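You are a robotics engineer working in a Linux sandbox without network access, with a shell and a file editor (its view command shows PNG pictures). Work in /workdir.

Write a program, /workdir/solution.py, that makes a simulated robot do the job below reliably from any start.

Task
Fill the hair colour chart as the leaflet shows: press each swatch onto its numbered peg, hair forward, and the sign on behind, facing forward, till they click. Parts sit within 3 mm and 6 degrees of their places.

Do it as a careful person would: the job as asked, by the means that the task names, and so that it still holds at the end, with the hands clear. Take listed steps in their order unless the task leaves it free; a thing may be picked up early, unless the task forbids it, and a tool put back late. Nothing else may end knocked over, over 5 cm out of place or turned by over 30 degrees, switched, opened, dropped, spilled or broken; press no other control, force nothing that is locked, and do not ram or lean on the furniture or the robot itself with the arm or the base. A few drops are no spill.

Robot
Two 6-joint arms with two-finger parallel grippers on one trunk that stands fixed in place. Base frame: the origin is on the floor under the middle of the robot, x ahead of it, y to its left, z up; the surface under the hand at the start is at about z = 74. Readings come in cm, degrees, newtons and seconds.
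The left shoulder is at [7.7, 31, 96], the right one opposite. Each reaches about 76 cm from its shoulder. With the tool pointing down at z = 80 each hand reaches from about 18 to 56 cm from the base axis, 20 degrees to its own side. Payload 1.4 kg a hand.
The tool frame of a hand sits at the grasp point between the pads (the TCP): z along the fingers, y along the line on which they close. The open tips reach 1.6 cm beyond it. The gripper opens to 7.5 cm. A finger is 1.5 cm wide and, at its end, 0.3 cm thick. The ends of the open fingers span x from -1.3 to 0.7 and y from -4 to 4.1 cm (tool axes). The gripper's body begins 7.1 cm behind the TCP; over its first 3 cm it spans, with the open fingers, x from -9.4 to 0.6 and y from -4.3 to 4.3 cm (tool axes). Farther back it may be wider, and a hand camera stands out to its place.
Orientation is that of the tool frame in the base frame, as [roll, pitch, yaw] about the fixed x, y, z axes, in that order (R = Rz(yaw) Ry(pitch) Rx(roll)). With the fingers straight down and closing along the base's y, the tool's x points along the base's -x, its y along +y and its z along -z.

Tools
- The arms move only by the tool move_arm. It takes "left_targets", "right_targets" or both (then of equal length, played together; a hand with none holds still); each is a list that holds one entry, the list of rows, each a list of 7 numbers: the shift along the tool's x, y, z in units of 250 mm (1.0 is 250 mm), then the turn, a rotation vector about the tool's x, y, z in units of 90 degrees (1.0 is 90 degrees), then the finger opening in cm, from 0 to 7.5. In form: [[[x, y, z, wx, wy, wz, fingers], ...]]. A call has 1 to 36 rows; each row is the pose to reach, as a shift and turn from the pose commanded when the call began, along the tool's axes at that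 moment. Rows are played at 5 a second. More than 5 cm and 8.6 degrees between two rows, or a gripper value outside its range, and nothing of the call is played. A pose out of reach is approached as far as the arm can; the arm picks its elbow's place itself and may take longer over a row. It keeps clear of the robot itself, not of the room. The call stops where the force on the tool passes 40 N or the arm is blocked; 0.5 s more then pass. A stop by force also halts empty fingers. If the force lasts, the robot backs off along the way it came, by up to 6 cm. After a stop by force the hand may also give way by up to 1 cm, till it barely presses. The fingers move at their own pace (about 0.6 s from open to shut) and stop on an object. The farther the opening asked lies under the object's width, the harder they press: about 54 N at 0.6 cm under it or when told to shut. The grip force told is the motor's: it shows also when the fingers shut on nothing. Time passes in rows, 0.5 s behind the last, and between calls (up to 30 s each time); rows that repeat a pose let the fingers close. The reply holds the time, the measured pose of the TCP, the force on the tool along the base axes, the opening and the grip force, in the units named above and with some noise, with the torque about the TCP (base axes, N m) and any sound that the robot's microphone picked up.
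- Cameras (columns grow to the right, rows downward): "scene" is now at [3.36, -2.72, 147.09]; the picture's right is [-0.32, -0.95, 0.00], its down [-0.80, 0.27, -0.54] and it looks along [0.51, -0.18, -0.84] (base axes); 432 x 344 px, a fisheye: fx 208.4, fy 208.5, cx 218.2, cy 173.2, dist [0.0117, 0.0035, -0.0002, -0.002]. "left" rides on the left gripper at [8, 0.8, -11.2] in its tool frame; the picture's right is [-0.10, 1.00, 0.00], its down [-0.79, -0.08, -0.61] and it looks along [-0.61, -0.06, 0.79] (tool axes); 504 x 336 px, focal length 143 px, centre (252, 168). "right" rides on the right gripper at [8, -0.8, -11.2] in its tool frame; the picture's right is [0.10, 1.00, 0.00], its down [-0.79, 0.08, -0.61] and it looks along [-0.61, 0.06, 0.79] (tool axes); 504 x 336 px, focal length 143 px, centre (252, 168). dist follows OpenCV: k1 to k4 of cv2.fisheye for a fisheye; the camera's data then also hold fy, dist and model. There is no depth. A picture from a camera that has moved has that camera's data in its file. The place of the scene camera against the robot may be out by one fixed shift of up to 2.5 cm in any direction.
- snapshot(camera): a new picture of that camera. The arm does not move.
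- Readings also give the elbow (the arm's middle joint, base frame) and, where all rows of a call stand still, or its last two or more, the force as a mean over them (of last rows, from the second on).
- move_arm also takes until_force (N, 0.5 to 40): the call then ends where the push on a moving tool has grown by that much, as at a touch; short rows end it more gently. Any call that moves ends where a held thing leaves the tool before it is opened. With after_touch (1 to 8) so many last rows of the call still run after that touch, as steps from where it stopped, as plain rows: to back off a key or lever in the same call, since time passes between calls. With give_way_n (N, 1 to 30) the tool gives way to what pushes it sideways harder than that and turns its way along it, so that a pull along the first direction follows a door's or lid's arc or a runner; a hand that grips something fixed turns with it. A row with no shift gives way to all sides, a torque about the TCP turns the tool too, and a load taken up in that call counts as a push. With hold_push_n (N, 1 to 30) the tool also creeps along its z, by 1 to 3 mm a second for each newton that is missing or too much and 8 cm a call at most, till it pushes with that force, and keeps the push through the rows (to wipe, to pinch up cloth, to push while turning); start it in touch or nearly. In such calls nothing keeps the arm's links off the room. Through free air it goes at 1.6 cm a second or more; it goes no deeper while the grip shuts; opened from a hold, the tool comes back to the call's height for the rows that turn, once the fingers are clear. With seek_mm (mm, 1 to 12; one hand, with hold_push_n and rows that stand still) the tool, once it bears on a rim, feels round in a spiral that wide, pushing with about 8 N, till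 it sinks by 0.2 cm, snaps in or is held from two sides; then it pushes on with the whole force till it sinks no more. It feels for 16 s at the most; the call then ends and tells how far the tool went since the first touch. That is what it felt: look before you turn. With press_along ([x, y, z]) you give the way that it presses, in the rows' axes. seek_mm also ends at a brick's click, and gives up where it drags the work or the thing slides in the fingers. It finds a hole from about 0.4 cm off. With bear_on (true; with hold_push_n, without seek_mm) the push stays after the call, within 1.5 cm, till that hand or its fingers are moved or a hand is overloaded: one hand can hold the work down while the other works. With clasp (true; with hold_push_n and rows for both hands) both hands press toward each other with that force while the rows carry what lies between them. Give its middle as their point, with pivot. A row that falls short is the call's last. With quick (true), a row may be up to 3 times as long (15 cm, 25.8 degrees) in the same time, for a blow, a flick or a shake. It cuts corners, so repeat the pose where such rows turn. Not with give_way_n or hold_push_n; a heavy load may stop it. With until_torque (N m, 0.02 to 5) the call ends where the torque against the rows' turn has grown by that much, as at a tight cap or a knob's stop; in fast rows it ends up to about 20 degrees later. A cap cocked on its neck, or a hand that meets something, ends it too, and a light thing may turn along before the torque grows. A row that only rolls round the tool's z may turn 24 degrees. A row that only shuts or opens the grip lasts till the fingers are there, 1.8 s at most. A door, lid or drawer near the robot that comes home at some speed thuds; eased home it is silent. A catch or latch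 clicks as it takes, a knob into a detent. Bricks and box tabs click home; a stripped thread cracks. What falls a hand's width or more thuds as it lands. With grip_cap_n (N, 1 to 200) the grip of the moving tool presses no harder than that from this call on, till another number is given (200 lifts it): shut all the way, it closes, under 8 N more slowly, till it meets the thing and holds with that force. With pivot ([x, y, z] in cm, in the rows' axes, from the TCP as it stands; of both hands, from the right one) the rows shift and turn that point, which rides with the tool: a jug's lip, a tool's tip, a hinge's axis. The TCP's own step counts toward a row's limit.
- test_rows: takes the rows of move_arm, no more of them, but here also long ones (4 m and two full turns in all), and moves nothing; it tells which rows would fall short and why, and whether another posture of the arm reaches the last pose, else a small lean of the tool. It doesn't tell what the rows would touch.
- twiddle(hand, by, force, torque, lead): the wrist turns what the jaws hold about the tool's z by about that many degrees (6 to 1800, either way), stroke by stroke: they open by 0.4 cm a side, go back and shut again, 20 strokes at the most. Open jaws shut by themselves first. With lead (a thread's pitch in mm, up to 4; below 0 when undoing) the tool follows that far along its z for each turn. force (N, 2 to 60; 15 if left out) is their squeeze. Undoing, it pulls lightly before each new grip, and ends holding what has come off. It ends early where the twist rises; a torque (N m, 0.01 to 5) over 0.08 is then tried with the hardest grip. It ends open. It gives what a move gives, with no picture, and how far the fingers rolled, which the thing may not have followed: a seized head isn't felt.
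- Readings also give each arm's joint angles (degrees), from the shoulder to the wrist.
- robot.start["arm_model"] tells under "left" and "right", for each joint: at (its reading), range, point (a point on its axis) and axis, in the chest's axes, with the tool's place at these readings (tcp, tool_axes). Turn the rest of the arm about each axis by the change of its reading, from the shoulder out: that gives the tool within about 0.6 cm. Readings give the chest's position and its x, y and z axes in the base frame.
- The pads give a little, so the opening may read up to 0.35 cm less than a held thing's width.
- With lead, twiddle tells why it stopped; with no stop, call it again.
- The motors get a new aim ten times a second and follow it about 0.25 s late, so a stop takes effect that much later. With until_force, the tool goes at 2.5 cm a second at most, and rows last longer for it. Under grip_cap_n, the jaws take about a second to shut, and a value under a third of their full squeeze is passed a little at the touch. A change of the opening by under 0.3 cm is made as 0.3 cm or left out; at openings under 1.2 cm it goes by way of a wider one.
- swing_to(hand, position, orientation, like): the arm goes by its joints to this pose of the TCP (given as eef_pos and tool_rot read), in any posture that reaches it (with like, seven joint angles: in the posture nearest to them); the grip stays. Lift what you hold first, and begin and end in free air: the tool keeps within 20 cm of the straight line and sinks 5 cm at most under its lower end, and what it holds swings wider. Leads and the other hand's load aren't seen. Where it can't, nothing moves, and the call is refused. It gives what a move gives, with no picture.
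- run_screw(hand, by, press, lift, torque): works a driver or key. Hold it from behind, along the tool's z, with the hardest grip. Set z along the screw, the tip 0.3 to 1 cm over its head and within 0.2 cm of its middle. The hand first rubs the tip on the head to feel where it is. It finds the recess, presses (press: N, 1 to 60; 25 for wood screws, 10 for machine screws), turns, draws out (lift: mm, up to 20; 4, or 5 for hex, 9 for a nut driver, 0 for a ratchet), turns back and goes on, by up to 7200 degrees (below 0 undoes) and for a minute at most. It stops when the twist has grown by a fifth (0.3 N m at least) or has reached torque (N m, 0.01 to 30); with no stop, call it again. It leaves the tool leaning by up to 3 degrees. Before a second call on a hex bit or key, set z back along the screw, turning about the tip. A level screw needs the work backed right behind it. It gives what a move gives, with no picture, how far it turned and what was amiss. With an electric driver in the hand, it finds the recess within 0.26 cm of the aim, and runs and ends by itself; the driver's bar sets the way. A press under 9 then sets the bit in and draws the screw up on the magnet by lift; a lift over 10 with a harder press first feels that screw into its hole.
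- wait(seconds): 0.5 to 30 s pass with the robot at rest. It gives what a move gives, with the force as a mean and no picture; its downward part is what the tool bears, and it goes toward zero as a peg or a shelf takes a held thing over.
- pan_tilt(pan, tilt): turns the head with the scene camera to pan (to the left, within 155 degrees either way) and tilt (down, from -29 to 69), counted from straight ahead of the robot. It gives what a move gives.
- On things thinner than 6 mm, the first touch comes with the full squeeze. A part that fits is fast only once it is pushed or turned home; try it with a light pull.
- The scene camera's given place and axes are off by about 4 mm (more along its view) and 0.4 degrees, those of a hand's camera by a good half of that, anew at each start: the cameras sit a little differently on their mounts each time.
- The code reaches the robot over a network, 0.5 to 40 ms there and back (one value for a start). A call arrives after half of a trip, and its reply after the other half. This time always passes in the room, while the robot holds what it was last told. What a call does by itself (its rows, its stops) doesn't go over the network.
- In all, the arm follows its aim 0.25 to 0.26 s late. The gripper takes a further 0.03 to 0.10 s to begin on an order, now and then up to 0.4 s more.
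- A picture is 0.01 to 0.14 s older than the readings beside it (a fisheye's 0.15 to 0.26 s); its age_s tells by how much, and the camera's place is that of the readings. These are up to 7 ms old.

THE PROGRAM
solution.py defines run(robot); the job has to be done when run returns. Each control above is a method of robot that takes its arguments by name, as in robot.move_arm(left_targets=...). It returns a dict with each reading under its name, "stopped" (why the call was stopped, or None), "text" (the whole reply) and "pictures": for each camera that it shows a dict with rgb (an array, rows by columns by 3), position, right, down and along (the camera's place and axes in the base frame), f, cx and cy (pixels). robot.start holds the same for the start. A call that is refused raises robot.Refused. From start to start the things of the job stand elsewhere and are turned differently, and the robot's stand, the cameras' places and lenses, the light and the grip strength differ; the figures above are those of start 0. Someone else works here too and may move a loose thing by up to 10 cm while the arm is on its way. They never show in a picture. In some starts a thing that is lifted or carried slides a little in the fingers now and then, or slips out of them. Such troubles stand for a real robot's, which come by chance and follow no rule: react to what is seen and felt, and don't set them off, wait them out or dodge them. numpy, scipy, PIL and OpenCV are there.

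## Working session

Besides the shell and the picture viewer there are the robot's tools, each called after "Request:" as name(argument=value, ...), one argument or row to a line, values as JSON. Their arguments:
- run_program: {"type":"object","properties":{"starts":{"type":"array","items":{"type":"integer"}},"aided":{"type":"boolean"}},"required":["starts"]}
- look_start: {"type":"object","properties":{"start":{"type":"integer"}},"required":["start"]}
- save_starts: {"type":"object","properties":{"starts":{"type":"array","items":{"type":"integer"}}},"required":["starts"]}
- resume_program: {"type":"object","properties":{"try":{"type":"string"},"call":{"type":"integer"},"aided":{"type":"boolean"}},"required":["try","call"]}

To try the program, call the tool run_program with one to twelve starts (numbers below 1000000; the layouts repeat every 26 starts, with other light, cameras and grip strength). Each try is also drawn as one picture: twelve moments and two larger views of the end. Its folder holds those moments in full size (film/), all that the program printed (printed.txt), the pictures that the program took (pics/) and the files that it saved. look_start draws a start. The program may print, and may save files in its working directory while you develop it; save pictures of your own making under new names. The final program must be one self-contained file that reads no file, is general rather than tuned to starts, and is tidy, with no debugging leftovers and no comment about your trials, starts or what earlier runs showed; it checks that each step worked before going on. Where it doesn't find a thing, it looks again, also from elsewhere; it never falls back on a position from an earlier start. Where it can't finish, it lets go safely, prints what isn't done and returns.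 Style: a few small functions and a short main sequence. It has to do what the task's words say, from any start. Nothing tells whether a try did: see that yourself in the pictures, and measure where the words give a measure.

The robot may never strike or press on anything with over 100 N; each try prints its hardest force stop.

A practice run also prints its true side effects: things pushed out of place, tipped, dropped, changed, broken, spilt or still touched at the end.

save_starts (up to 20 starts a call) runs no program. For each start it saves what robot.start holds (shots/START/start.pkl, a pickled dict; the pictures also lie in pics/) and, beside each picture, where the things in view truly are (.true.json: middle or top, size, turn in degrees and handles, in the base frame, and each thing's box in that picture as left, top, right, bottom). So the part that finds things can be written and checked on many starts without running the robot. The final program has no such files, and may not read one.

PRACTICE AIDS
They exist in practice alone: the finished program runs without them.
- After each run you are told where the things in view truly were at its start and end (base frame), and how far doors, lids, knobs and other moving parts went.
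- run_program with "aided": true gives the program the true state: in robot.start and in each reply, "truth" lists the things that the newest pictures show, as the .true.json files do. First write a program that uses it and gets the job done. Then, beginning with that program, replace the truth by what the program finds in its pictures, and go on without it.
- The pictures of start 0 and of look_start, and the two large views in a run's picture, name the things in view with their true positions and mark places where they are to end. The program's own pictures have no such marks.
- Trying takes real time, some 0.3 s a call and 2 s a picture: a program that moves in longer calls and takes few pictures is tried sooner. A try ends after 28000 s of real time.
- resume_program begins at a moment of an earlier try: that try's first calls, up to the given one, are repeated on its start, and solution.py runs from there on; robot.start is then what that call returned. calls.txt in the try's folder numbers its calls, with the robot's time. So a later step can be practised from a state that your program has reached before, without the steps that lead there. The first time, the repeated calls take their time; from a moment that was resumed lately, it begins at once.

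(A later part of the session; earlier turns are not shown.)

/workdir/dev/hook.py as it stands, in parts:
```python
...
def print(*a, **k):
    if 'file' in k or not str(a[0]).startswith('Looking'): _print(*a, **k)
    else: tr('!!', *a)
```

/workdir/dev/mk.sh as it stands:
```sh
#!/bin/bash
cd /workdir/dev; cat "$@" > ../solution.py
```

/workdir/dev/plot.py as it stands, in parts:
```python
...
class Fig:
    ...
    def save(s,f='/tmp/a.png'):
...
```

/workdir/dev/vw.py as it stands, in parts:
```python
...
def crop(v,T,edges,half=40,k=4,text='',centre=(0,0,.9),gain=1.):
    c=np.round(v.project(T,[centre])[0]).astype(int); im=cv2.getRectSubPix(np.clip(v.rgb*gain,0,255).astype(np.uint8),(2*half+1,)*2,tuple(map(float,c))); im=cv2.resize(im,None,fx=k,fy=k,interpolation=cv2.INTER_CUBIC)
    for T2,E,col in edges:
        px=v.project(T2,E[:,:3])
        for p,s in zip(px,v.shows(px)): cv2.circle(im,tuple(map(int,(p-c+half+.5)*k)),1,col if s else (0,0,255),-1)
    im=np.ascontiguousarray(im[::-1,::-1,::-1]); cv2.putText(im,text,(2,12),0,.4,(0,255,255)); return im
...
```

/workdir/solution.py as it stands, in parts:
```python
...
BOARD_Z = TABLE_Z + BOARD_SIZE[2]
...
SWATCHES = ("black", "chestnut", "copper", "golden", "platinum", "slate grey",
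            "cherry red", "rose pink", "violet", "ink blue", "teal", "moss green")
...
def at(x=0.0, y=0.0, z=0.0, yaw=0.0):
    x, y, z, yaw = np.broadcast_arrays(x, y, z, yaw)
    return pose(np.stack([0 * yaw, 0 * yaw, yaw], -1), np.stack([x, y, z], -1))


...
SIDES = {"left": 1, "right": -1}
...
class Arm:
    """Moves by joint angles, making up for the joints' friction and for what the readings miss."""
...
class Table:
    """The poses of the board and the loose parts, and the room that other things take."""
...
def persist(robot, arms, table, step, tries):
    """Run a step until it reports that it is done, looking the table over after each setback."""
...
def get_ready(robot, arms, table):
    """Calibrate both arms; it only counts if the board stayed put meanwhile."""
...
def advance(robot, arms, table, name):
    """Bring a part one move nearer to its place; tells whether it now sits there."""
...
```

Request:
run_program(
  starts=[124,125,126,127,128,129,130,131,132,133,134,135],
  aided=false,
)

```text
start 124: the program ran to its end; ended at 859 s after 592 calls; force stops 0; side effects: none; picture: runs/051_start124/film.png
truly, at the start (base frame, cm): colour chart board middle [48.9, 9.3, 75.1], turned -88.0 degrees; rose pink hair swatch middle [43.9, 32.5, 74.9], turned -79.0 degrees; copper hair swatch middle [47.1, 39.0, 74.9], turned -91.0 degrees; teal hair swatch middle [46.1, 45.3, 74.9], turned -89.0 degrees; platinum hair swatch middle [60.6, 31.1, 74.9], turned -77.0 degrees; cherry red hair swatch middle [59.7, 37.5, 74.9], turned -81.0 degrees; black hair swatch middle [64.7, 48.4, 74.9], turned 48.0 degrees; moss green hair swatch middle [39.9, -10.8, 74.9], turned -70.0 degrees; golden hair swatch middle [44.6, -17.3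, 74.9], turned -102.0 degrees; violet hair swatch middle [39.6, -24.4, 74.9], turned -59.0 degrees; chestnut hair swatch middle [52.7, -10.6, 74.9], turned -80.0 degrees; ink blue hair swatch middle [55.8, -17.0, 74.9], turned -89.0 degrees; slate grey hair swatch middle [63.5, -28.1, 74.9], turned 110.0 degrees; hair colour sign middle [72.9, -17.7, 77.4], turned -94.0 degrees
truly, at the end (base frame, cm): colour chart board middle [46.8, 9.4, 75.1], turned -87.0 degrees; rose pink hair swatch middle [40.0, 16.4, 76.3], turned -87.0 degrees; copper hair swatch middle [49.6, 12.0, 76.3], turned -88.0 degrees; teal hair swatch middle [40.7, 1.7, 76.3], turned -87.0 degrees; platinum hair swatch middle [50.1, 2.1, 76.3], turned -86.0 degrees; cherry red hair swatch middle [39.8, 21.3, 76.3], turned -87.0 degrees; black hair swatch middle [49.2, 21.8, 76.3], turned -89.0 degrees; moss green hair swatch middle [40.9, -3.2, 76.3], turned -88.0 degrees; golden hair swatch middle [49.8, 7.0, 76.3], turned -86.0 degrees; violet hair swatch middle [40.2, 11.5, 76.3], turned -87.0 degrees; chestnut hair swatch middle [49.4, 16.8, 76.3], turned -86.0 degrees; ink blue hair swatch middle [40.5, 6.6, 76.3], turned -88.0 degrees; slate grey hair swatch middle [50.3, -2.8, 76.3], turned -86.0 degrees; hair colour sign middle [56.6, 9.8, 78.8], turned -87.0 degrees
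The chart is complete.

start 125: the program ran to its end; ended at 1199 s after 785 calls; force stops 0; side effects: none; picture: runs/051_start125/film.png
truly, at the start (base frame, cm): colour chart board middle [53.2, 4.1, 75.1], turned 19.0 degrees; rose pink hair swatch middle [52.0, 27.8, 74.9], turned 87.0 degrees; copper hair swatch middle [51.9, 32.8, 74.9], turned -90.0 degrees; teal hair swatch middle [39.0, 34.2, 74.9], turned -71.0 degrees; platinum hair swatch middle [67.3, 24.3, 74.9], turned -100.0 degrees; cherry red hair swatch middle [63.2, 33.3, 74.9], turned -88.0 degrees; black hair swatch middle [52.5, 44.3, 74.9], turned -69.0 degrees; moss green hair swatch middle [51.6, -17.2, 74.9], turned -91.0 degrees; golden hair swatch middle [45.7, -22.5, 74.9], turned -104.0 degrees; violet hair swatch middle [48.1, -31.3, 74.9], turned -62.0 degrees; chestnut hair swatch middle [61.1, -15.7, 74.9], turned -92.0 degrees; ink blue hair swatch middle [62.6, -22.4, 74.9], turned 67.0 degrees; slate grey hair swatch middle [57.8, -32.5, 74.9], turned -72.0 degrees; hair colour sign middle [77.5, -14.1, 77.4], turned -105.0 degrees
truly, at the end (base frame, cm): colour chart board middle [52.3, 7.0, 75.1], turned 21.0 degrees; rose pink hair swatch middle [47.8, -1.6, 76.3], turned 22.0 degrees; copper hair swatch middle [48.9, 8.9, 76.3], turned 20.0 degrees; teal hair swatch middle [61.5, 3.7, 76.3], turned 21.0 degrees; platinum hair swatch middle [58.0, 12.5, 76.3], turned 20.0 degrees; cherry red hair swatch middle [43.2, -3.4, 76.3], turned 20.0 degrees; black hair swatch middle [39.8, 5.3, 76.3], turned 21.0 degrees; moss green hair swatch middle [66.1, 5.5, 76.3], turned 22.0 degrees; golden hair swatch middle [53.5, 10.7, 76.3],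 turned 21.0 degrees; violet hair swatch middle [52.3, 0.1, 76.3], turned 21.0 degrees; chestnut hair swatch middle [44.4, 7.1, 76.3], turned 22.0 degrees; ink blue hair swatch middle [56.9, 1.9, 76.3], turned 21.0 degrees; slate grey hair swatch middle [62.7, 14.3, 76.3], turned 22.0 degrees; hair colour sign middle [48.7, 16.2, 78.8], turned 22.0 degrees
Looking again: the copper has been moved
The chart is complete.

start 126: the program ran to its end; ended at 869 s after 612 calls; force stops 0; side effects: none; picture: runs/051_start126/film.png
truly, at the start (base frame, cm): colour chart board middle [48.9, -1.1, 75.1], turned -90.0 degrees; rose pink hair swatch middle [52.1, 19.7, 74.9], turned -70.0 degrees; copper hair swatch middle [41.0, 25.2, 74.9], turned -100.0 degrees; teal hair swatch middle [46.7, 37.0, 74.9], turned -104.0 degrees; platinum hair swatch middle [68.6, 19.2, 74.9], turned -88.0 degrees; cherry red hair swatch middle [54.2, 29.4, 74.9], turned -116.0 degrees; black hair swatch middle [60.4, 37.8, 74.9], turned -174.0 degrees; moss green hair swatch middle [50.9, -21.1, 74.9], turned -72.0 degrees; golden hair swatch middle [40.2, -23.3, 74.9], turned -93.0 degrees; violet hair swatch middle [43.2, -33.1, 74.9], turned -53.0 degrees; chestnut hair swatch middle [60.4, -23.1, 74.9], turned -94.0 degrees; ink blue hair swatch middle [61.0, -29.5, 74.9], turned -96.0 degrees; slate grey hair swatch middle [54.0, -39.2, 74.9], turned -60.0 degrees; hair colour sign middle [69.2, -14.4, 77.4], turned -94.0 degrees
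truly, at the end (base frame, cm): colour chart board middle [44.8, -2.3, 75.1], turned -91.0 degrees; rose pink hair swatch middle [38.5, 5.0, 76.3], turned -90.0 degrees; copper hair swatch middle [47.8, 0.1, 76.3], turned -91.0 degrees; teal hair swatch middle [38.3, -9.6, 76.3], turned -91.0 degrees; platinum hair swatch middle [47.7, -9.7, 76.3], turned -92.0 degrees; cherry red hair swatch middle [38.6, 9.9, 76.3], turned -90.0 degrees; black hair swatch middle [48.0, 9.9, 76.3], turned -90.0 degrees; moss green hair swatch middle [38.3, -14.5, 76.3], turned -90.0 degrees; golden hair swatch middle [47.8, -4.8, 76.3], turned -90.0 degrees; violet hair swatch middle [38.4, 0.1, 76.3], turned -90.0 degrees; chestnut hair swatch middle [47.9, 5.0, 76.3], turned -91.0 degrees; ink blue hair swatch middle [38.4, -4.7, 76.3], turned -90.0 degrees; slate grey hair swatch middle [47.7, -14.7, 76.3], turned -90.0 degrees; hair colour sign middle [54.7, -2.4, 78.8], turned -91.0 degrees
Looking again: the right arm was stopped: stopped in row 12 (right hand): the held thing left the tool; the commanded pose is now the measured one
The chart is complete.

start 127: the program ran to its end; ended at 1044 s after 641 calls; force stops 0; side effects: none; picture: runs/051_start127/film.png
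truly, at the start (base frame, cm): colour chart board middle [44.8, 13.3, 75.1], turned -7.0 degrees; rose pink hair swatch middle [41.7, 31.4, 74.9], turned -71.0 degrees; copper hair swatch middle [44.7, 37.4, 74.9], turned -86.0 degrees; teal hair swatch middle [39.9, 45.3, 74.9], turned -79.0 degrees; platinum hair swatch middle [58.8, 31.6, 74.9], turned -115.0 degrees; cherry red hair swatch middle [56.3, 38.5, 74.9], turned -83.0 degrees; black hair swatch middle [62.6, 46.2, 74.9], turned -110.0 degrees; moss green hair swatch middle [48.4, -7.0, 74.9], turned 177.0 degrees; golden hair swatch middle [37.2, -18.2, 74.9], turned -90.0 degrees; violet hair swatch middle [46.6, -16.7, 74.9], turned -113.0 degrees; chestnut hair swatch middle [61.9, -12.6, 74.9], turned -97.0 degrees; ink blue hair swatch middle [60.9, -17.9, 74.9], turned -85.0 degrees; slate grey hair swatch middle [49.0, -29.1, 74.9], turned 12.0 degrees; hair colour sign middle [72.0, -17.2, 77.4], turned -107.0 degrees
truly, at the end (base frame, cm): colour chart board middle [41.5, 13.2, 75.1], turned -8.0 degrees; rose pink hair swatch middle [33.4, 7.8, 76.3], turned -7.0 degrees; copper hair swatch middle [39.5, 16.5, 76.3], turned -7.0 degrees; teal hair swatch middle [48.0, 5.9, 76.3], turned -7.0 degrees; platinum hair swatch middle [49.2, 15.2, 76.3], turned -8.0 degrees; cherry red hair swatch middle [28.5, 8.4, 76.3], turned -8.0 degrees; black hair swatch middle [29.7, 17.8, 76.3], turned -8.0 degrees; moss green hair swatch middle [52.8, 5.2, 76.3], turned -9.0 degrees; golden hair swatch middle [44.4, 15.8, 76.3], turned -7.0 degrees; violet hair swatch middle [38.2, 7.2, 76.3], turned -9.0 degrees; chestnut hair swatch middle [34.6, 17.1, 76.3], turned -8.0 degrees; ink blue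 hair swatch middle [43.0, 6.5, 76.3], turned -9.0 degrees; slate grey hair swatch middle [54.1, 14.5, 76.3], turned -7.0 degrees; hair colour sign middle [42.8, 23.0, 78.8], turned -7.0 degrees
The chart is complete.

start 128: the program ran to its end; ended at 1131 s after 696 calls; force stops 0; side effects: none; picture: runs/051_start128/film.png
truly, at the start (base frame, cm): colour chart board middle [40.6, 0.8, 75.1], turned -168.0 degrees; rose pink hair swatch middle [45.8, 23.1, 74.9], turned -98.0 degrees; copper hair swatch middle [46.1, 29.1, 74.9], turned -100.0 degrees; teal hair swatch middle [36.7, 35.4, 74.9], turned 63.0 degrees; platinum hair swatch middle [57.7, 21.0, 74.9], turned -92.0 degrees; cherry red hair swatch middle [56.4, 27.2, 74.9], turned -79.0 degrees; black hair swatch middle [55.7, 34.8, 74.9], turned 117.0 degrees; moss green hair swatch middle [46.3, -20.0, 74.9], turned -102.0 degrees; golden hair swatch middle [45.9, -28.5, 74.9], turned -101.0 degrees; violet hair swatch middle [34.9, -26.7, 74.9], turned -148.0 degrees; chestnut hair swatch middle [59.3, -21.1, 74.9], turned -101.0 degrees; ink blue hair swatch middle [60.3, -28.6, 74.9], turned -81.0 degrees; slate grey hair swatch middle [63.4, -36.0, 74.9], turned -121.0 degrees; hair colour sign middle [73.3, -26.8, 77.4], turned -80.0 degrees
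truly, at the end (base frame, cm): colour chart board middle [39.2, 0.7, 75.1], turned -167.0 degrees; rose pink hair swatch middle [44.9, 8.6, 76.3], turned -167.0 degrees; copper hair swatch middle [42.3, -1.7, 76.3], turned -167.0 degrees; teal hair swatch middle [30.6, 5.3, 76.3], turned -168.0 degrees; platinum hair swatch middle [32.7, -3.9, 76.3], turned -167.0 degrees; cherry red hair swatch middle [49.6, 9.7, 76.3], turned -166.0 degrees; black hair swatch middle [51.8, 0.5, 76.3], turned -166.0 degrees; moss green hair swatch middle [25.8, 4.1, 76.3], turned -167.0 degrees; golden hair swatch middle [37.5, -2.8, 76.3], turned -166.0 degrees; violet hair swatch middle [40.1, 7.5, 76.3], turned -167.0 degrees; chestnut hair swatch middle [47.0, -0.6, 76.3], turned -166.0 degrees; ink blue hair swatch middle [35.3, 6.3, 76.3], turned -165.0 degrees; slate grey hair swatch middle [27.9, -5.0, 76.3], turned -166.0 degrees; hair colour sign middle [41.5, -9.0, 78.8], turned -167.0 degrees
The chart is complete.

start 129: the program ran to its end; ended at 1023 s after 665 calls; force stops 0; side effects: none; picture: runs/051_start129/film.png
truly, at the start (base frame, cm): colour chart board middle [46.7, 0.0, 75.1], turned -18.0 degrees; rose pink hair swatch middle [40.1, 22.6, 74.9], turned -95.0 degrees; copper hair swatch middle [46.7, 27.9, 74.9], turned -90.0 degrees; teal hair swatch middle [36.3, 34.8, 74.9], turned -51.0 degrees; platinum hair swatch middle [61.3, 21.6, 74.9], turned -100.0 degrees; cherry red hair swatch middle [60.3, 28.6, 74.9], turned -85.0 degrees; black hair swatch middle [59.5, 35.5, 74.9], turned -68.0 degrees; moss green hair swatch middle [40.4, -20.3, 74.9], turned -87.0 degrees; golden hair swatch middle [33.9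, -26.7, 74.9], turned -89.0 degrees; violet hair swatch middle [45.4, -29.4, 74.9], turned 60.0 degrees; chestnut hair swatch middle [52.2, -21.6, 74.9], turned -91.0 degrees; ink blue hair swatch middle [55.0, -28.3, 74.9], turned -81.0 degrees; slate grey hair swatch middle [57.1, -36.5, 74.9], turned -72.0 degrees; hair colour sign middle [65.6, -28.3, 77.4], turned -86.0 degrees
truly, at the end (base frame, cm): colour chart board middle [46.0, -2.4, 75.1], turned -18.0 degrees; rose pink hair swatch middle [37.0, -6.2, 76.3], turned -19.0 degrees; copper hair swatch middle [44.6, 1.2, 76.3], turned -18.0 degrees; teal hair swatch middle [51.1, -10.8, 76.3], turned -18.0 degrees; platinum hair swatch middle [53.9, -1.8, 76.3], turned -19.0 degrees; cherry red hair swatch middle [32.4, -4.7, 76.3], turned -19.0 degrees; black hair swatch middle [35.2, 4.2, 76.3], turned -19.0 degrees; moss green hair swatch middle [55.7, -12.3, 76.3], turned -18.0 degrees; golden hair swatch middle [49.3, -0.3, 76.3], turned -18.0 degrees; violet hair swatch middle [41.7, -7.8, 76.3], turned -18.0 degrees; chestnut hair swatch middle [40.0, 2.7, 76.3], turned -18.0 degrees; ink blue hair swatch middle [46.4, -9.3, 76.3], turned -19.0 degrees; slate grey hair swatch middle [58.6, -3.4, 76.3], turned -18.0 degrees; hair colour sign middle [49.1, 7.0, 78.8], turned -18.0 degrees
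Looking again: the chestnut has been moved
The chart is complete.

start 130: the program ran to its end; ended at 1147 s after 734 calls; force stops 0; side effects: none; picture: runs/051_start130/film.png
truly, at the start (base frame, cm): colour chart board middle [49.4, -6.2, 75.1], turned 15.0 degrees; rose pink hair swatch middle [45.7, 15.9, 74.9], turned -103.0 degrees; copper hair swatch middle [50.9, 22.2, 74.9], turned -86.0 degrees; teal hair swatch middle [47.9, 31.5, 74.9], turned -97.0 degrees; platinum hair swatch middle [58.0, 14.1, 74.9], turned -108.0 degrees; cherry red hair swatch middle [67.3, 17.4, 74.9], turned -98.0 degrees; black hair swatch middle [57.7, 34.0, 74.9], turned 21.0 degrees; moss green hair swatch middle [42.1, -26.5, 74.9], turned -58.0 degrees; golden hair swatch middle [52.0, -30.0, 74.9], turned -102.0 degrees; violet hair swatch middle [44.7, -38.5, 74.9], turned -165.0 degrees; chestnut hair swatch middle [66.0, -26.3, 74.9], turned -56.0 degrees; ink blue hair swatch middle [61.4, -34.0, 74.9], turned -101.0 degrees; slate grey hair swatch middle [52.9, -39.9, 74.9], turned -13.0 degrees; hair colour sign middle [74.6, -33.9, 77.4], turned -99.0 degrees
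truly, at the end (base frame, cm): colour chart board middle [48.5, -4.0, 75.1], turned 17.0 degrees; rose pink hair swatch middle [43.3, -12.3, 76.3], turned 17.0 degrees; copper hair swatch middle [45.3, -1.9, 76.3], turned 16.0 degrees; teal hair swatch middle [57.4, -8.1, 76.3], turned 16.0 degrees; platinum hair swatch middle [54.7, 0.9, 76.3], turned 16.0 degrees; cherry red hair swatch middle [38.6, -13.7, 76.3], turned 16.0 degrees; black hair swatch middle [35.9, -4.7, 76.3], turned 16.0 degrees; moss green hair swatch middle [62.1, -6.7, 76.3], turned 17.0 degrees; golden hair swatch middle [50.0, -0.4, 76.3], turned 17.0 degrees; violet hair swatch middle [48.0, -10.9, 76.3], turned 16.0 degrees; chestnut hair swatch middle [40.6, -3.3, 76.3], turned 17.0 degrees; ink blue hair swatch middle [52.7, -9.5, 76.3], turned 16.0 degrees; slate grey hair swatch middle [59.4, 2.4, 76.3], turned 18.0 degrees; hair colour sign middle [45.7, 5.5, 78.8], turned 17.0 degrees
The chart is complete.

start 131: the program ran to its end; ended at 921 s after 640 calls; force stops 0; side effects: none; picture: runs/051_start131/film.png
truly, at the start (base frame, cm): colour chart board middle [53.0, -5.5, 75.1], turned -87.0 degrees; rose pink hair swatch middle [43.7, 17.1, 74.9], turned -77.0 degrees; copper hair swatch middle [47.5, 22.6, 74.9], turned -89.0 degrees; teal hair swatch middle [37.9, 27.6, 74.9], turned -78.0 degrees; platinum hair swatch middle [54.7, 14.3, 74.9], turned -93.0 degrees; cherry red hair swatch middle [66.4, 17.9, 74.9], turned -67.0 degrees; black hair swatch middle [58.2, 26.1, 74.9], turned -3.0 degrees; moss green hair swatch middle [46.5, -26.1, 74.9], turned -97.0 degrees; golden hair swatch middle [36.5, -25.7, 74.9], turned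 -101.0 degrees; violet hair swatch middle [35.9, -34.6, 74.9], turned 177.0 degrees; chestnut hair swatch middle [58.5, -26.3, 74.9], turned -89.0 degrees; ink blue hair swatch middle [53.9, -33.8, 74.9], turned -61.0 degrees; slate grey hair swatch middle [53.7, -44.6, 74.9], turned -64.0 degrees; hair colour sign middle [67.5, -32.0, 77.4], turned -107.0 degrees
truly, at the end (base frame, cm): colour chart board middle [53.5, -7.7, 75.1], turned -89.0 degrees; rose pink hair swatch middle [46.9, -0.6, 76.3], turned -89.0 degrees; copper hair swatch middle [56.4, -5.3, 76.3], turned -88.0 degrees; teal hair swatch middle [47.2, -15.2, 76.3], turned -90.0 degrees; platinum hair swatch middle [56.6, -15.0, 76.3], turned -89.0 degrees; cherry red hair swatch middle [46.8, 4.3, 76.3], turned -88.0 degrees; black hair swatch middle [56.2, 4.5, 76.3], turned -88.0 degrees; moss green hair swatch middle [47.3, -20.1, 76.3], turned -89.0 degrees; golden hair swatch middle [56.5, -10.2, 76.3], turned -88.0 degrees; violet hair swatch middle [47.0, -5.4, 76.3], turned -90.0 degrees; chestnut hair swatch middle [56.3, -0.4, 76.3], turned -88.0 degrees; ink blue hair swatch middle [47.1, -10.3, 76.3], turned -89.0 degrees; slate grey hair swatch middle [56.7, -19.9, 76.3], turned -90.0 degrees; hair colour sign middle [63.4, -7.5, 78.8], turned -89.0 degrees
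The chart is complete.

start 132: the program ran to its end; ended at 882 s after 620 calls; force stops 0; side effects: none; picture: runs/051_start132/film.png
truly, at the start (base frame, cm): colour chart board middle [50.9, -0.9, 75.1], turned -90.0 degrees; rose pink hair swatch middle [39.4, 21.1, 74.9], turned -21.0 degrees; copper hair swatch middle [44.8, 28.4, 74.9], turned -92.0 degrees; teal hair swatch middle [41.6, 36.6, 74.9], turned -91.0 degrees; platinum hair swatch middle [52.6, 20.5, 74.9], turned 82.0 degrees; cherry red hair swatch middle [58.9, 26.4, 74.9], turned 92.0 degrees; black hair swatch middle [59.3, 37.2, 74.9], turned -68.0 degrees; moss green hair swatch middle [39.1, -21.0, 74.9], turned -101.0 degrees; golden hair swatch middle [41.2, -27.1, 74.9], turned -99.0 degrees; violet hair swatch middle [47.1, -38.9, 74.9], turned -64.0 degrees; chestnut hair swatch middle [59.9, -20.0, 74.9], turned -83.0 degrees; ink blue hair swatch middle [63.0, -28.3, 74.9], turned -107.0 degrees; slate grey hair swatch middle [52.2, -28.2, 74.9], turned -70.0 degrees; hair colour sign middle [79.1, -22.3, 77.4], turned -76.0 degrees
truly, at the end (base frame, cm): colour chart board middle [50.6, 1.4, 75.1], turned -89.0 degrees; rose pink hair swatch middle [44.0, 8.5, 76.3], turned -88.0 degrees; copper hair swatch middle [53.5, 3.9, 76.3], turned -90.0 degrees; teal hair swatch middle [44.3, -6.1, 76.3], turned -89.0 degrees; platinum hair swatch middle [53.7, -6.0, 76.3], turned -88.0 degrees; cherry red hair swatch middle [43.9, 13.5, 76.3], turned -89.0 degrees; black hair swatch middle [53.3, 13.7, 76.3], turned -89.0 degrees; moss green hair swatch middle [44.4, -11.0, 76.3], turned -90.0 degrees; golden hair swatch middle [53.6, -1.0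, 76.3], turned -90.0 degrees; violet hair swatch middle [44.1, 3.7, 76.3], turned -89.0 degrees; chestnut hair swatch middle [53.4, 8.8, 76.3], turned -89.0 degrees; ink blue hair swatch middle [44.2, -1.1, 76.3], turned -90.0 degrees; slate grey hair swatch middle [53.8, -10.8, 76.3], turned -90.0 degrees; hair colour sign middle [60.5, 1.6, 78.8], turned -89.0 degrees
The chart is complete.

start 133: the program ran to its end; ended at 1103 s after 707 calls; force stops 0; side effects: none; picture: runs/051_start133/film.png
truly, at the start (base frame, cm): colour chart board middle [49.2, -1.1, 75.1], turned -9.0 degrees; rose pink hair swatch middle [44.7, 21.1, 74.9], turned -112.0 degrees; copper hair swatch middle [33.4, 20.4, 74.9], turned -116.0 degrees; teal hair swatch middle [41.0, 29.2, 74.9], turned -45.0 degrees; platinum hair swatch middle [54.9, 17.3, 74.9], turned -76.0 degrees; cherry red hair swatch middle [66.1, 23.9, 74.9], turned -72.0 degrees; black hair swatch middle [66.0, 35.5, 74.9], turned -124.0 degrees; moss green hair swatch middle [45.8, -20.0, 74.9], turned -52.0 degrees; golden hair swatch middle [42.4, -28.6, 74.9], turned -104.0 degrees; violet hair swatch middle [44.0, -35.4, 74.9], turned -76.0 degrees; chestnut hair swatch middle [62.4, -21.6, 74.9], turned -92.0 degrees; ink blue hair swatch middle [58.2, -29.0, 74.9], turned 79.0 degrees; slate grey hair swatch middle [58.5, -38.2, 74.9], turned 59.0 degrees; hair colour sign middle [71.7, -20.6, 77.4], turned -107.0 degrees
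truly, at the end (base frame, cm): colour chart board middle [49.7, -3.0, 75.1], turned -11.0 degrees; rose pink hair swatch middle [41.3, -7.9, 76.3], turned -12.0 degrees; copper hair swatch middle [47.9, 0.4, 76.3], turned -11.0 degrees; teal hair swatch middle [55.7, -10.7, 76.3], turned -11.0 degrees; platinum hair swatch middle [57.5, -1.4, 76.3], turned -12.0 degrees; cherry red hair swatch middle [36.5, -7.0, 76.3], turned -12.0 degrees; black hair swatch middle [38.2, 2.2, 76.3], turned -11.0 degrees; moss green hair swatch middle [60.6, -11.6, 76.3], turned -10.0 degrees; golden hair swatch middle [52.7, -0.5, 76.3], turned -11.0 degrees; violet hair swatch middle [46.1, -8.9, 76.3], turned -11.0 degrees; chestnut hair swatch middle [43.0, 1.3, 76.3], turned -12.0 degrees; ink blue hair swatch middle [51.0, -9.8, 76.3], turned -10.0 degrees; slate grey hair swatch middle [62.4, -2.4, 76.3], turned -9.0 degrees; hair colour sign middle [51.6, 6.7, 78.8], turned -11.0 degrees
The chart is complete.

start 134: the program ran to its end; ended at 1041 s after 507 calls; force stops 0; side effects: none; picture: runs/051_start134/film.png
truly, at the start (base frame, cm): colour chart board middle [38.7, -0.3, 75.1], turned 83.0 degrees; rose pink hair swatch middle [43.0, 21.4, 74.9], turned -89.0 degrees; copper hair swatch middle [39.6, 27.1, 74.9], turned -87.0 degrees; teal hair swatch middle [39.9, 37.4, 74.9], turned -90.0 degrees; platinum hair swatch middle [57.5, 21.0, 74.9], turned -108.0 degrees; cherry red hair swatch middle [53.6, 29.9, 74.9], turned -91.0 degrees; black hair swatch middle [61.7, 36.1, 74.9], turned -74.0 degrees; moss green hair swatch middle [46.0, -20.5, 74.9], turned -86.0 degrees; golden hair swatch middle [43.7, -29.5, 74.9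], turned -99.0 degrees; violet hair swatch middle [39.1, -36.0, 74.9], turned -82.0 degrees; chestnut hair swatch middle [57.3, -8.2, 74.9], turned -86.0 degrees; ink blue hair swatch middle [57.9, -19.8, 74.9], turned -60.0 degrees; slate grey hair swatch middle [58.7, -27.3, 74.9], turned -90.0 degrees; hair colour sign middle [66.5, -27.6, 77.4], turned -91.0 degrees
truly, at the end (base frame, cm): colour chart board middle [38.8, -0.3, 75.1], turned 83.0 degrees; rose pink hair swatch middle [43.0, 21.4, 74.9], turned -89.0 degrees; copper hair swatch middle [35.5, -2.3, 76.3], turned 83.0 degrees; teal hair swatch middle [39.9, 37.4, 74.9], turned -90.0 degrees; platinum hair swatch middle [28.6, 20.4, 74.5], turned -1.0 degrees; cherry red hair swatch middle [53.6, 29.9, 74.9], turned -91.0 degrees; black hair swatch middle [34.3, -12.1, 76.3], turned 82.0 degrees; moss green hair swatch middle [46.0, -20.5, 74.9], turned -86.0 degrees; golden hair swatch middle [36.1, 2.6, 76.3], turned 84.0 degrees; violet hair swatch middle [39.1, -36.0, 74.9], turned -82.0 degrees; chestnut hair swatch middle [34.9, -7.1, 76.3], turned 84.0 degrees; ink blue hair swatch middle [57.9, -19.8, 74.9], turned -60.0 degrees; slate grey hair swatch middle [58.7, -27.3, 74.9], turned -90.0 degrees; hair colour sign middle [66.5, -27.6, 77.4], turned -91.0 degrees
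Looking again: the left arm was stopped: stopped in row 6 (left hand): the held thing left the tool; the commanded pose is now the measured one
Looking again: the platinum is not where it was
Looking again: the platinum is not where it was
Looking again: the fingers missed the platinum
Looking again: the platinum is not where it was
Looking again: the platinum is not where it was
Looking again: the platinum is not where it was
Looking again: the platinum is not where it was
Looking again: the platinum is not where it was
Not done: platinum, slate grey, cherry red, rose pink, violet, ink blue, teal, moss green, sign

start 135: the program ran to its end; ended at 1070 s after 686 calls; force stops 0; side effects: none; picture: runs/051_start135/film.png
truly, at the start (base frame, cm): colour chart board middle [41.0, 1.8, 75.1], turned 173.0 degrees; rose pink hair swatch middle [42.8, 22.6, 74.9], turned -103.0 degrees; copper hair swatch middle [47.3, 28.7, 74.9], turned -86.0 degrees; teal hair swatch middle [34.2, 34.8, 74.9], turned -104.0 degrees; platinum hair swatch middle [54.8, 19.1, 74.9], turned -87.0 degrees; cherry red hair swatch middle [58.6, 26.4, 74.9], turned -73.0 degrees; black hair swatch middle [55.1, 35.7, 74.9], turned -125.0 degrees; moss green hair swatch middle [38.7, -18.1, 74.9], turned -111.0 degrees; golden hair swatch middle [38.6, -25.3, 74.9], turned 93.0 degrees; violet hair swatch middle [41.0, -31.9, 74.9], turned -99.0 degrees; chestnut hair swatch middle [54.4, -17.9, 74.9], turned -91.0 degrees; ink blue hair swatch middle [51.2, -26.0, 74.9], turned -73.0 degrees; slate grey hair swatch middle [51.4, -34.3, 74.9], turned -119.0 degrees; hair colour sign middle [73.5, -18.6, 77.4], turned -103.0 degrees
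truly, at the end (base frame, cm): colour chart board middle [41.0, 1.8, 75.1], turned 173.0 degrees; rose pink hair swatch middle [49.0, 7.2, 76.3], turned 173.0 degrees; copper hair swatch middle [43.0, -1.5, 76.3], turned 173.0 degrees; teal hair swatch middle [34.5, 9.0, 76.3], turned 171.0 degrees; platinum hair swatch middle [33.2, -0.3, 76.3], turned 174.0 degrees; cherry red hair swatch middle [53.9, 6.6, 76.3], turned 172.0 degrees; black hair swatch middle [52.8, -2.7, 76.3], turned 172.0 degrees; moss green hair swatch middle [29.5, 9.7, 76.3], turned 174.0 degrees; golden hair swatch middle [38.2, -0.9, 76.3], turned 172.0 degrees; violet hair swatch middle [44.1, 7.9, 76.3], turned 173.0 degrees; chestnut hair swatch middle [47.9, -2.1, 76.3], turned 172.0 degrees; ink blue hair swatch middle [39.2, 8.5, 76.3], turned 174.0 degrees; slate grey hair swatch middle [28.4, 0.3, 76.3], turned 174.0 degrees; hair colour sign middle [39.7, -8.0, 78.8], turned 173.0 degrees
Looking again: the right arm was stopped: stopped in row 23 (right hand): the held thing left the tool; the commanded pose is now the measured one
The chart is complete.
```

```bash
cd /workdir; mkdir -p dev/bak6; cp dev/p[1-8]_*.py solution.py dev/bak6/; ls runs/051_start134/pics | wc -l; ls runs/051_start134/pics | tail -120 | grep png | tr '\n' ' '; grep -n "" runs/051_start134/calls.txt | sed -n '200,215p'
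```

```text
200
188_right.png 192_right.png 196_right.png 210_left.png 213_left.png 221_left.png 234_left.png 237_left.png 243_left.png 247_left.png 250_left.png 266_right.png 269_right.png 274_right.png 286_right.png 289_right.png 295_right.png 300_right.png 303_right.png 318_left.png 321_left.png 326_left.png 337_left.png 340_left.png 346_left.png 356_scene.png 359_left.png 366_right.png 372_left.png 380_scene.png 383_left.png 389_right.png 396_left.png 403_scene.png 406_left.png 412_right.png 415_right.png 430_scene.png 433_left.png 439_right.png 446_left.png 453_scene.png 456_left.png 462_right.png 469_left.png 476_scene.png 479_left.png 485_right.png 492_left.png 499_scene.png 502_left.png 508_right.png 515_left.png 522_scene.png 525_left.png 531_right.png 537_left.png 545_scene.png 548_left.png 554_right.png 200:200 359.9 s snapshot
201:201 361.1 s move_arm
202:202 361.9 s move_arm
203:203 361.9 s snapshot
204:204 362.9 s move_arm
205:205 363.8 s move_arm
206:206 364.6 s move_arm
207:207 365.9 s move_arm
208:208 366.6 s move_arm
209:209 366.7 s snapshot
210:210 367.8 s move_arm
211:211 372.4 s move_arm
212:212 373.1 s move_arm
213:213 373.1 s snapshot
214:214 374.1 s move_arm
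215:215 374.9 s move_arm
```

View /workdir/runs/051_start134/film.png

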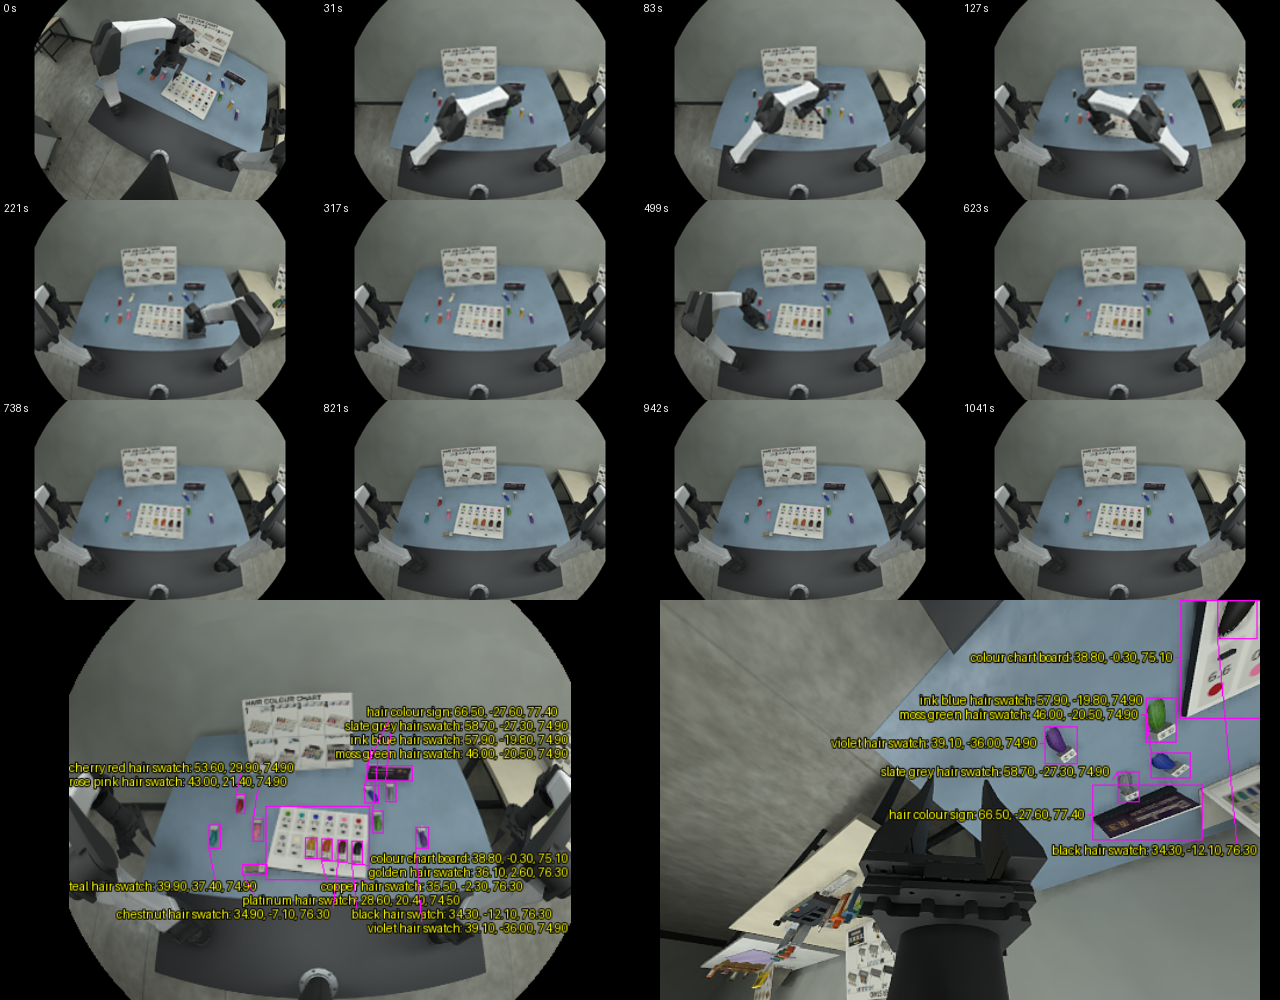

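```bash
cd /workdir/runs/051_start134/pics; python3 - <<'E'
from PIL import Image, ImageDraw
names="346_left 356_scene 359_left 366_right 372_left 383_left 389_right 396_left 406_left 412_right 415_right 446_left".split()
o=Image.new('RGB',(504*3,336*4))
for i,n in enumerate(names):
    im=Image.open(n+'.png').convert('RGB')
    if 'scene' in n: im=im.crop((110,130,290,250)).resize((504,336),Image.LANCZOS)
    ImageDraw.Draw(im).text((5,5),n,fill=(255,255,0)); o.paste(im,(i%3*504,i//3*336))
o.save('/workdir/dev/m134.png')
E
sed -n '300,345p' ../calls.txt | tr '\n' ';'; cat 356_scene.json | head -c 600
```

```text
300 506.5 s snapshot;301 507.4 s move_arm;302 508.2 s move_arm;303 509.1 s move_arm;304 510.5 s move_arm;305 511.2 s move_arm;306 511.2 s snapshot;307 512.4 s move_arm;308 514.2 s move_arm;309 515.7 s move_arm;310 517.1 s move_arm;311 522.7 s move_arm;312 523.4 s swing_to;313 524.5 s pan_tilt;314 525.5 s wait;315 525.5 s snapshot;316 535.1 s move_arm;317 535.8 s move_arm;318 535.8 s snapshot;319 543.0 s move_arm;320 543.8 s swing_to;321 551.8 s move_arm;322 553.8 s move_arm;323 554.5 s move_arm;324 554.5 s snapshot;325 563.0 s move_arm;326 564.3 s move_arm;327 565.0 s swing_to;328 572.2 s move_arm;329 573.0 s move_arm;330 573.0 s snapshot;331 574.5 s move_arm;332 575.8 s move_arm;333 583.0 s move_arm;334 583.7 s swing_to;335 584.8 s pan_tilt;336 585.8 s wait;337 585.8 s snapshot;338 595.4 s move_arm;339 596.1 s move_arm;340 596.1 s snapshot;341 603.3 s move_arm;342 604.1 s swing_to;343 611.9 s move_arm;344 613.8 s move_arm;345 614.6 s move_arm;{"position": [4.12, 0.01, 147.41], "right": [0.0017, -1.0, 0.0], "down": [-0.819, -0.0014, -0.5737], "along": [0.5737, 0.001, -0.819], "f": 208.4, "cx": 218.2, "cy": 173.2, "fy": 208.5, "dist": [0.0117, 0.0035, -0.0002, -0.002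], "model": "fisheye", "age_s": 0.175}
```

View /workdir/dev/m134.png

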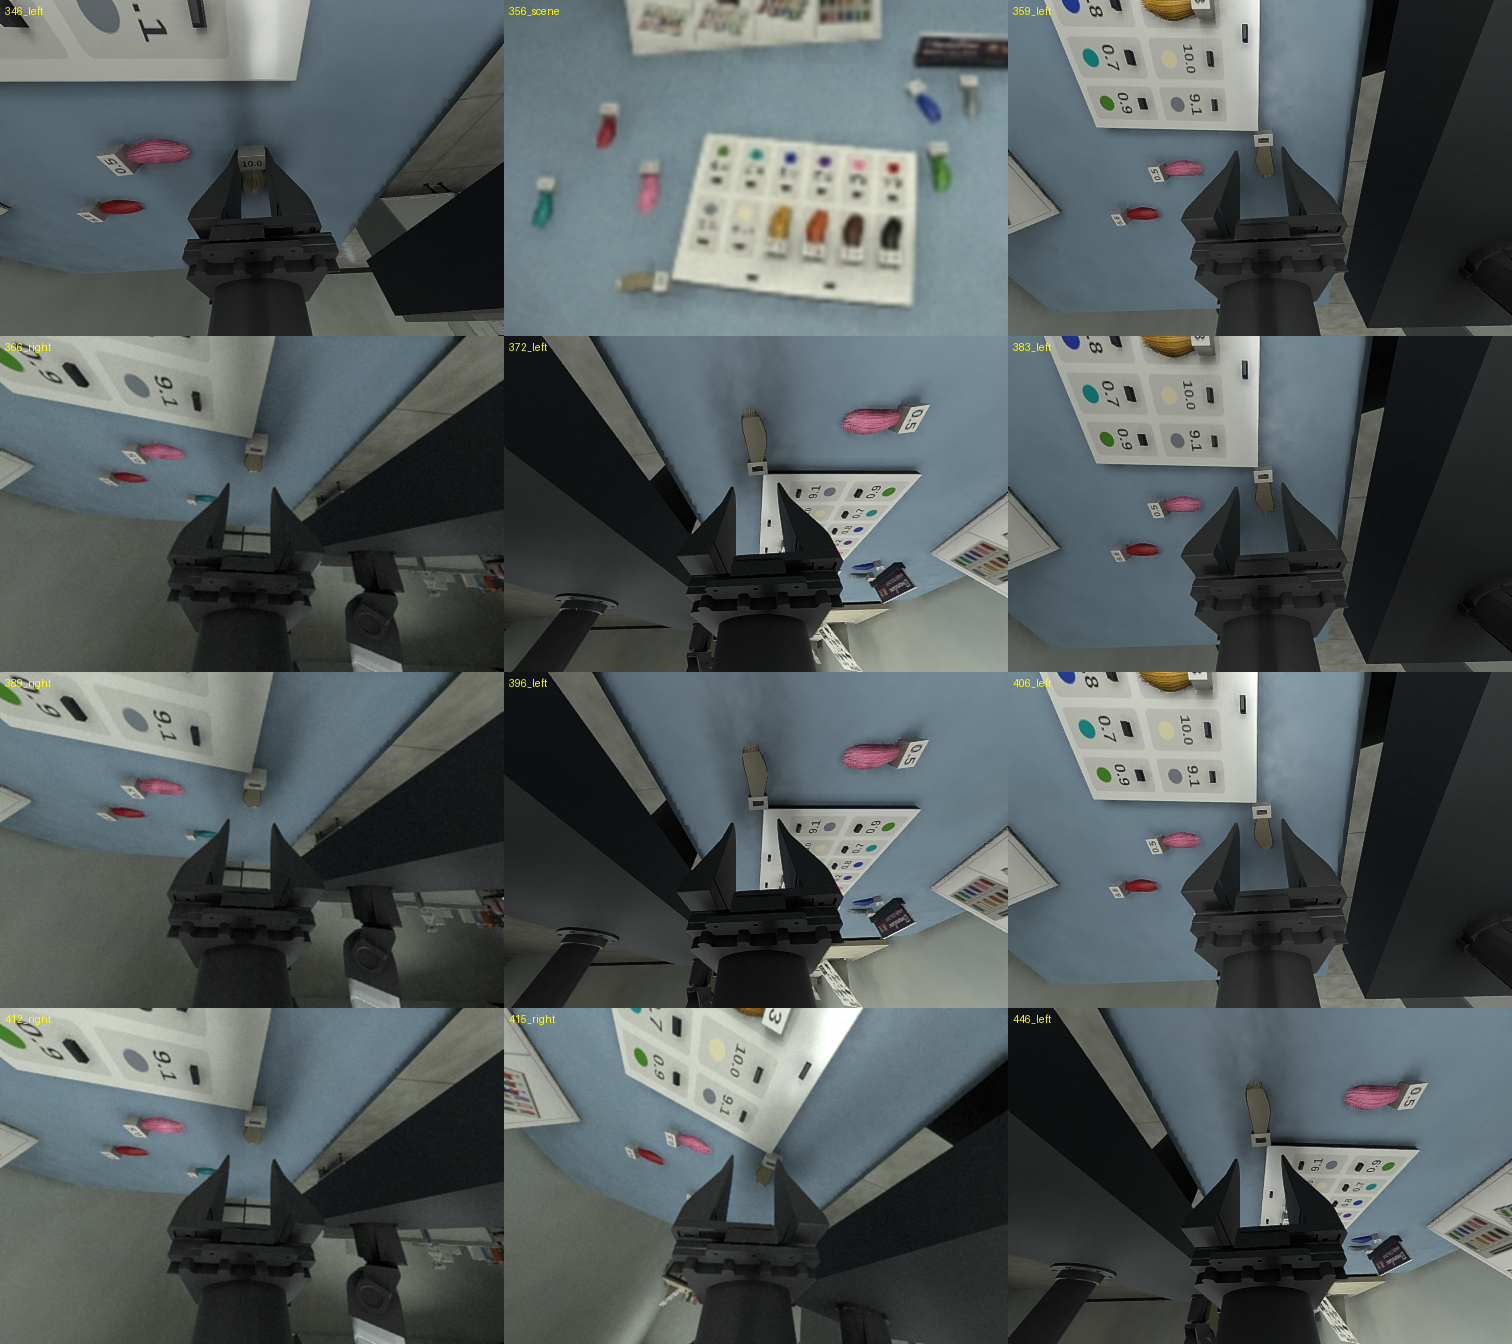

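```bash
cd /workdir/dev; cat ex13.py; cat vw.py | head -40; cat > ex17.py <<'E'


def run(robot):
    arms, table = [Arm(robot, side) for side in SIDES], Table()
    table.filled = list(SWATCHES[:4])
    table.board = at(38.8, -0.3, BOARD_Z, 83)
    persist(robot, arms, table, lambda: get_ready(robot, arms, table), 4)
    print(persist(robot, arms, table, lambda: advance(robot, arms, table, "platinum"), 12))
E
./mk.sh p[1-8]_*.py ex17.py hook.py
```

```text
def run(robot):
    import re
    txt = open('/workdir/runs/039_start214/trace.txt').read()
    robot.start['pictures'] = {s: robot.snapshot(camera=s)['pictures'][s] for s in SIDES}
    arms, table = [Arm(robot, side) for side in SIDES], Table()
    table.filled, table.board, table.pulls = list(SWATCHES), at(42.8, 0.96, BOARD_Z, -90), 3
    table.home = at(48, -0.5, BOARD_Z, -91)
    for arm in arms:
        arm.error = np.array(re.findall(r'calib %s \[([^\]]*)\]' % arm.side, txt)[-1].split(), float)
        arm.rest(); arm.set_grip(7.5); print(arm.find_fingers())
    print(persist(robot, arms, table, lambda: advance(robot, arms, table, SIGN), 12))
"""dev: load views of a run"""
from lay import *
import pickle,os
exec(''.join(open('/workdir/dev/'+f).read() for f in('p3_arm.py','p4_survey.py','p5_table.py','p6_plan.py','p7_skills.py')))
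from PIL import Image
np.set_printoptions(precision=2, suppress=True, linewidth=190)
def views(run):
    V=pickle.load(open(f'/workdir/runs/{run}/views.pkl','rb'))
    files=sorted((f for f in os.listdir(f'/workdir/runs/{run}/pics') if f.endswith('.json') and 'scene' not in f and 'true' not in f and int(f.split('_')[0])>0),key=lambda f:int(f.split('_')[0]))
    for d,f in zip(V,files): d['run']=run; d['k']=int(f.split('_')[0]); assert d['side'] in f
    return V
def pic(run,n,side):
    b=f"/workdir/runs/{run}/pics/{n:03d}_{side}"; p=json.load(open(b+'.json')); p['rgb']=np.array(Image.open(b+'.png').convert('RGB')); return p
def load(d,masked=True):
    v=View(pic(d['run'],d['k'],d['side']),d['camera'])
    return v.without([carry(d['tool'],h) for h in gripper_hulls(d['opening'])]) if masked else v
def tthing(d,name): return [t for t in d['truth'] if name in t['name']][0]
def tpose(d,name):
    t=tthing(d,name); return at(*t['centre'],t['yaw'])@(at(0,0,.3) if name=='board' else at(0,0,-3.4) if name=='sign' else at(0,2.82,-.9))
def crop(v,T,edges,half=40,k=4,text='',centre=(0,0,.9),gain=1.):
    c=np.round(v.project(T,[centre])[0]).astype(int); im=cv2.getRectSubPix(np.clip(v.rgb*gain,0,255).astype(np.uint8),(2*half+1,)*2,tuple(map(float,c))); im=cv2.resize(im,None,fx=k,fy=k,interpolation=cv2.INTER_CUBIC)
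    for T2,E,col in edges:
        px=v.project(T2,E[:,:3])
        for p,s in zip(px,v.shows(px)): cv2.circle(im,tuple(map(int,(p-c+half+.5)*k)),1,col if s else (0,0,255),-1)
    im=np.ascontiguousarray(im[::-1,::-1,::-1]); cv2.putText(im,text,(2,12),0,.4,(0,255,255)); return im
def sheet(ims,cols):
    ims=ims+[ims[0]*0]*(-len(ims)%cols); cv2.imwrite('/tmp/a.png',np.vstack([np.hstack(ims[i:i+cols]) for i in range(0,len(ims),cols)]))
```

```bash
cd /workdir/dev; sed -i "s|^def run(robot):|def run(robot):\n    robot.start['pictures'] = {s: robot.snapshot(camera=s)['pictures'][s] for s in SIDES}|" ex17.py; ./mk.sh p[1-8]_*.py ex17.py hook.py; python3 -m py_compile ../solution.py && echo ok
```

```text
ok
```

Request:
resume_program(
  try="051_start134",
  call=314,
  aided=true,
)

```text
start 134: the program ran to its end; ended at 894 s after 169 calls; force stops 0; side effects: none; picture: runs/052_start134/film.png
truly, at the start (base frame, cm): colour chart board middle [38.7, -0.3, 75.1], turned 83.0 degrees; rose pink hair swatch middle [43.0, 21.4, 74.9], turned -89.0 degrees; copper hair swatch middle [39.6, 27.1, 74.9], turned -87.0 degrees; teal hair swatch middle [39.9, 37.4, 74.9], turned -90.0 degrees; platinum hair swatch middle [57.5, 21.0, 74.9], turned -108.0 degrees; cherry red hair swatch middle [53.6, 29.9, 74.9], turned -91.0 degrees; black hair swatch middle [61.7, 36.1, 74.9], turned -74.0 degrees; moss green hair swatch middle [46.0, -20.5, 74.9], turned -86.0 degrees; golden hair swatch middle [43.7, -29.5, 74.9], turned -99.0 degrees; violet hair swatch middle [39.1, -36.0, 74.9], turned -82.0 degrees; chestnut hair swatch middle [57.3, -8.2, 74.9], turned -86.0 degrees; ink blue hair swatch middle [57.9, -19.8, 74.9], turned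 -60.0 degrees; slate grey hair swatch middle [58.7, -27.3, 74.9], turned -90.0 degrees; hair colour sign middle [66.5, -27.6, 77.4], turned -91.0 degrees
truly, at the end (base frame, cm): colour chart board middle [38.8, -0.3, 75.1], turned 83.0 degrees; rose pink hair swatch middle [43.0, 21.4, 74.9], turned -89.0 degrees; copper hair swatch middle [35.5, -2.3, 76.3], turned 83.0 degrees; teal hair swatch middle [39.9, 37.4, 74.9], turned -90.0 degrees; platinum hair swatch middle [28.6, 20.4, 74.5], turned -1.0 degrees; cherry red hair swatch middle [53.6, 29.9, 74.9], turned -91.0 degrees; black hair swatch middle [34.3, -12.1, 76.3], turned 82.0 degrees; moss green hair swatch middle [46.0, -20.5, 74.9], turned -86.0 degrees; golden hair swatch middle [36.1, 2.6, 76.3], turned 84.0 degrees; violet hair swatch middle [39.1, -36.0, 74.9], turned -82.0 degrees; chestnut hair swatch middle [34.9, -7.1, 76.3], turned 84.0 degrees; ink blue hair swatch middle [57.9, -19.8, 74.9], turned -60.0 degrees; slate grey hair swatch middle [58.7, -27.3, 74.9], turned -90.0 degrees; hair colour sign middle [66.5, -27.6, 77.4], turned -91.0 degrees
False
```

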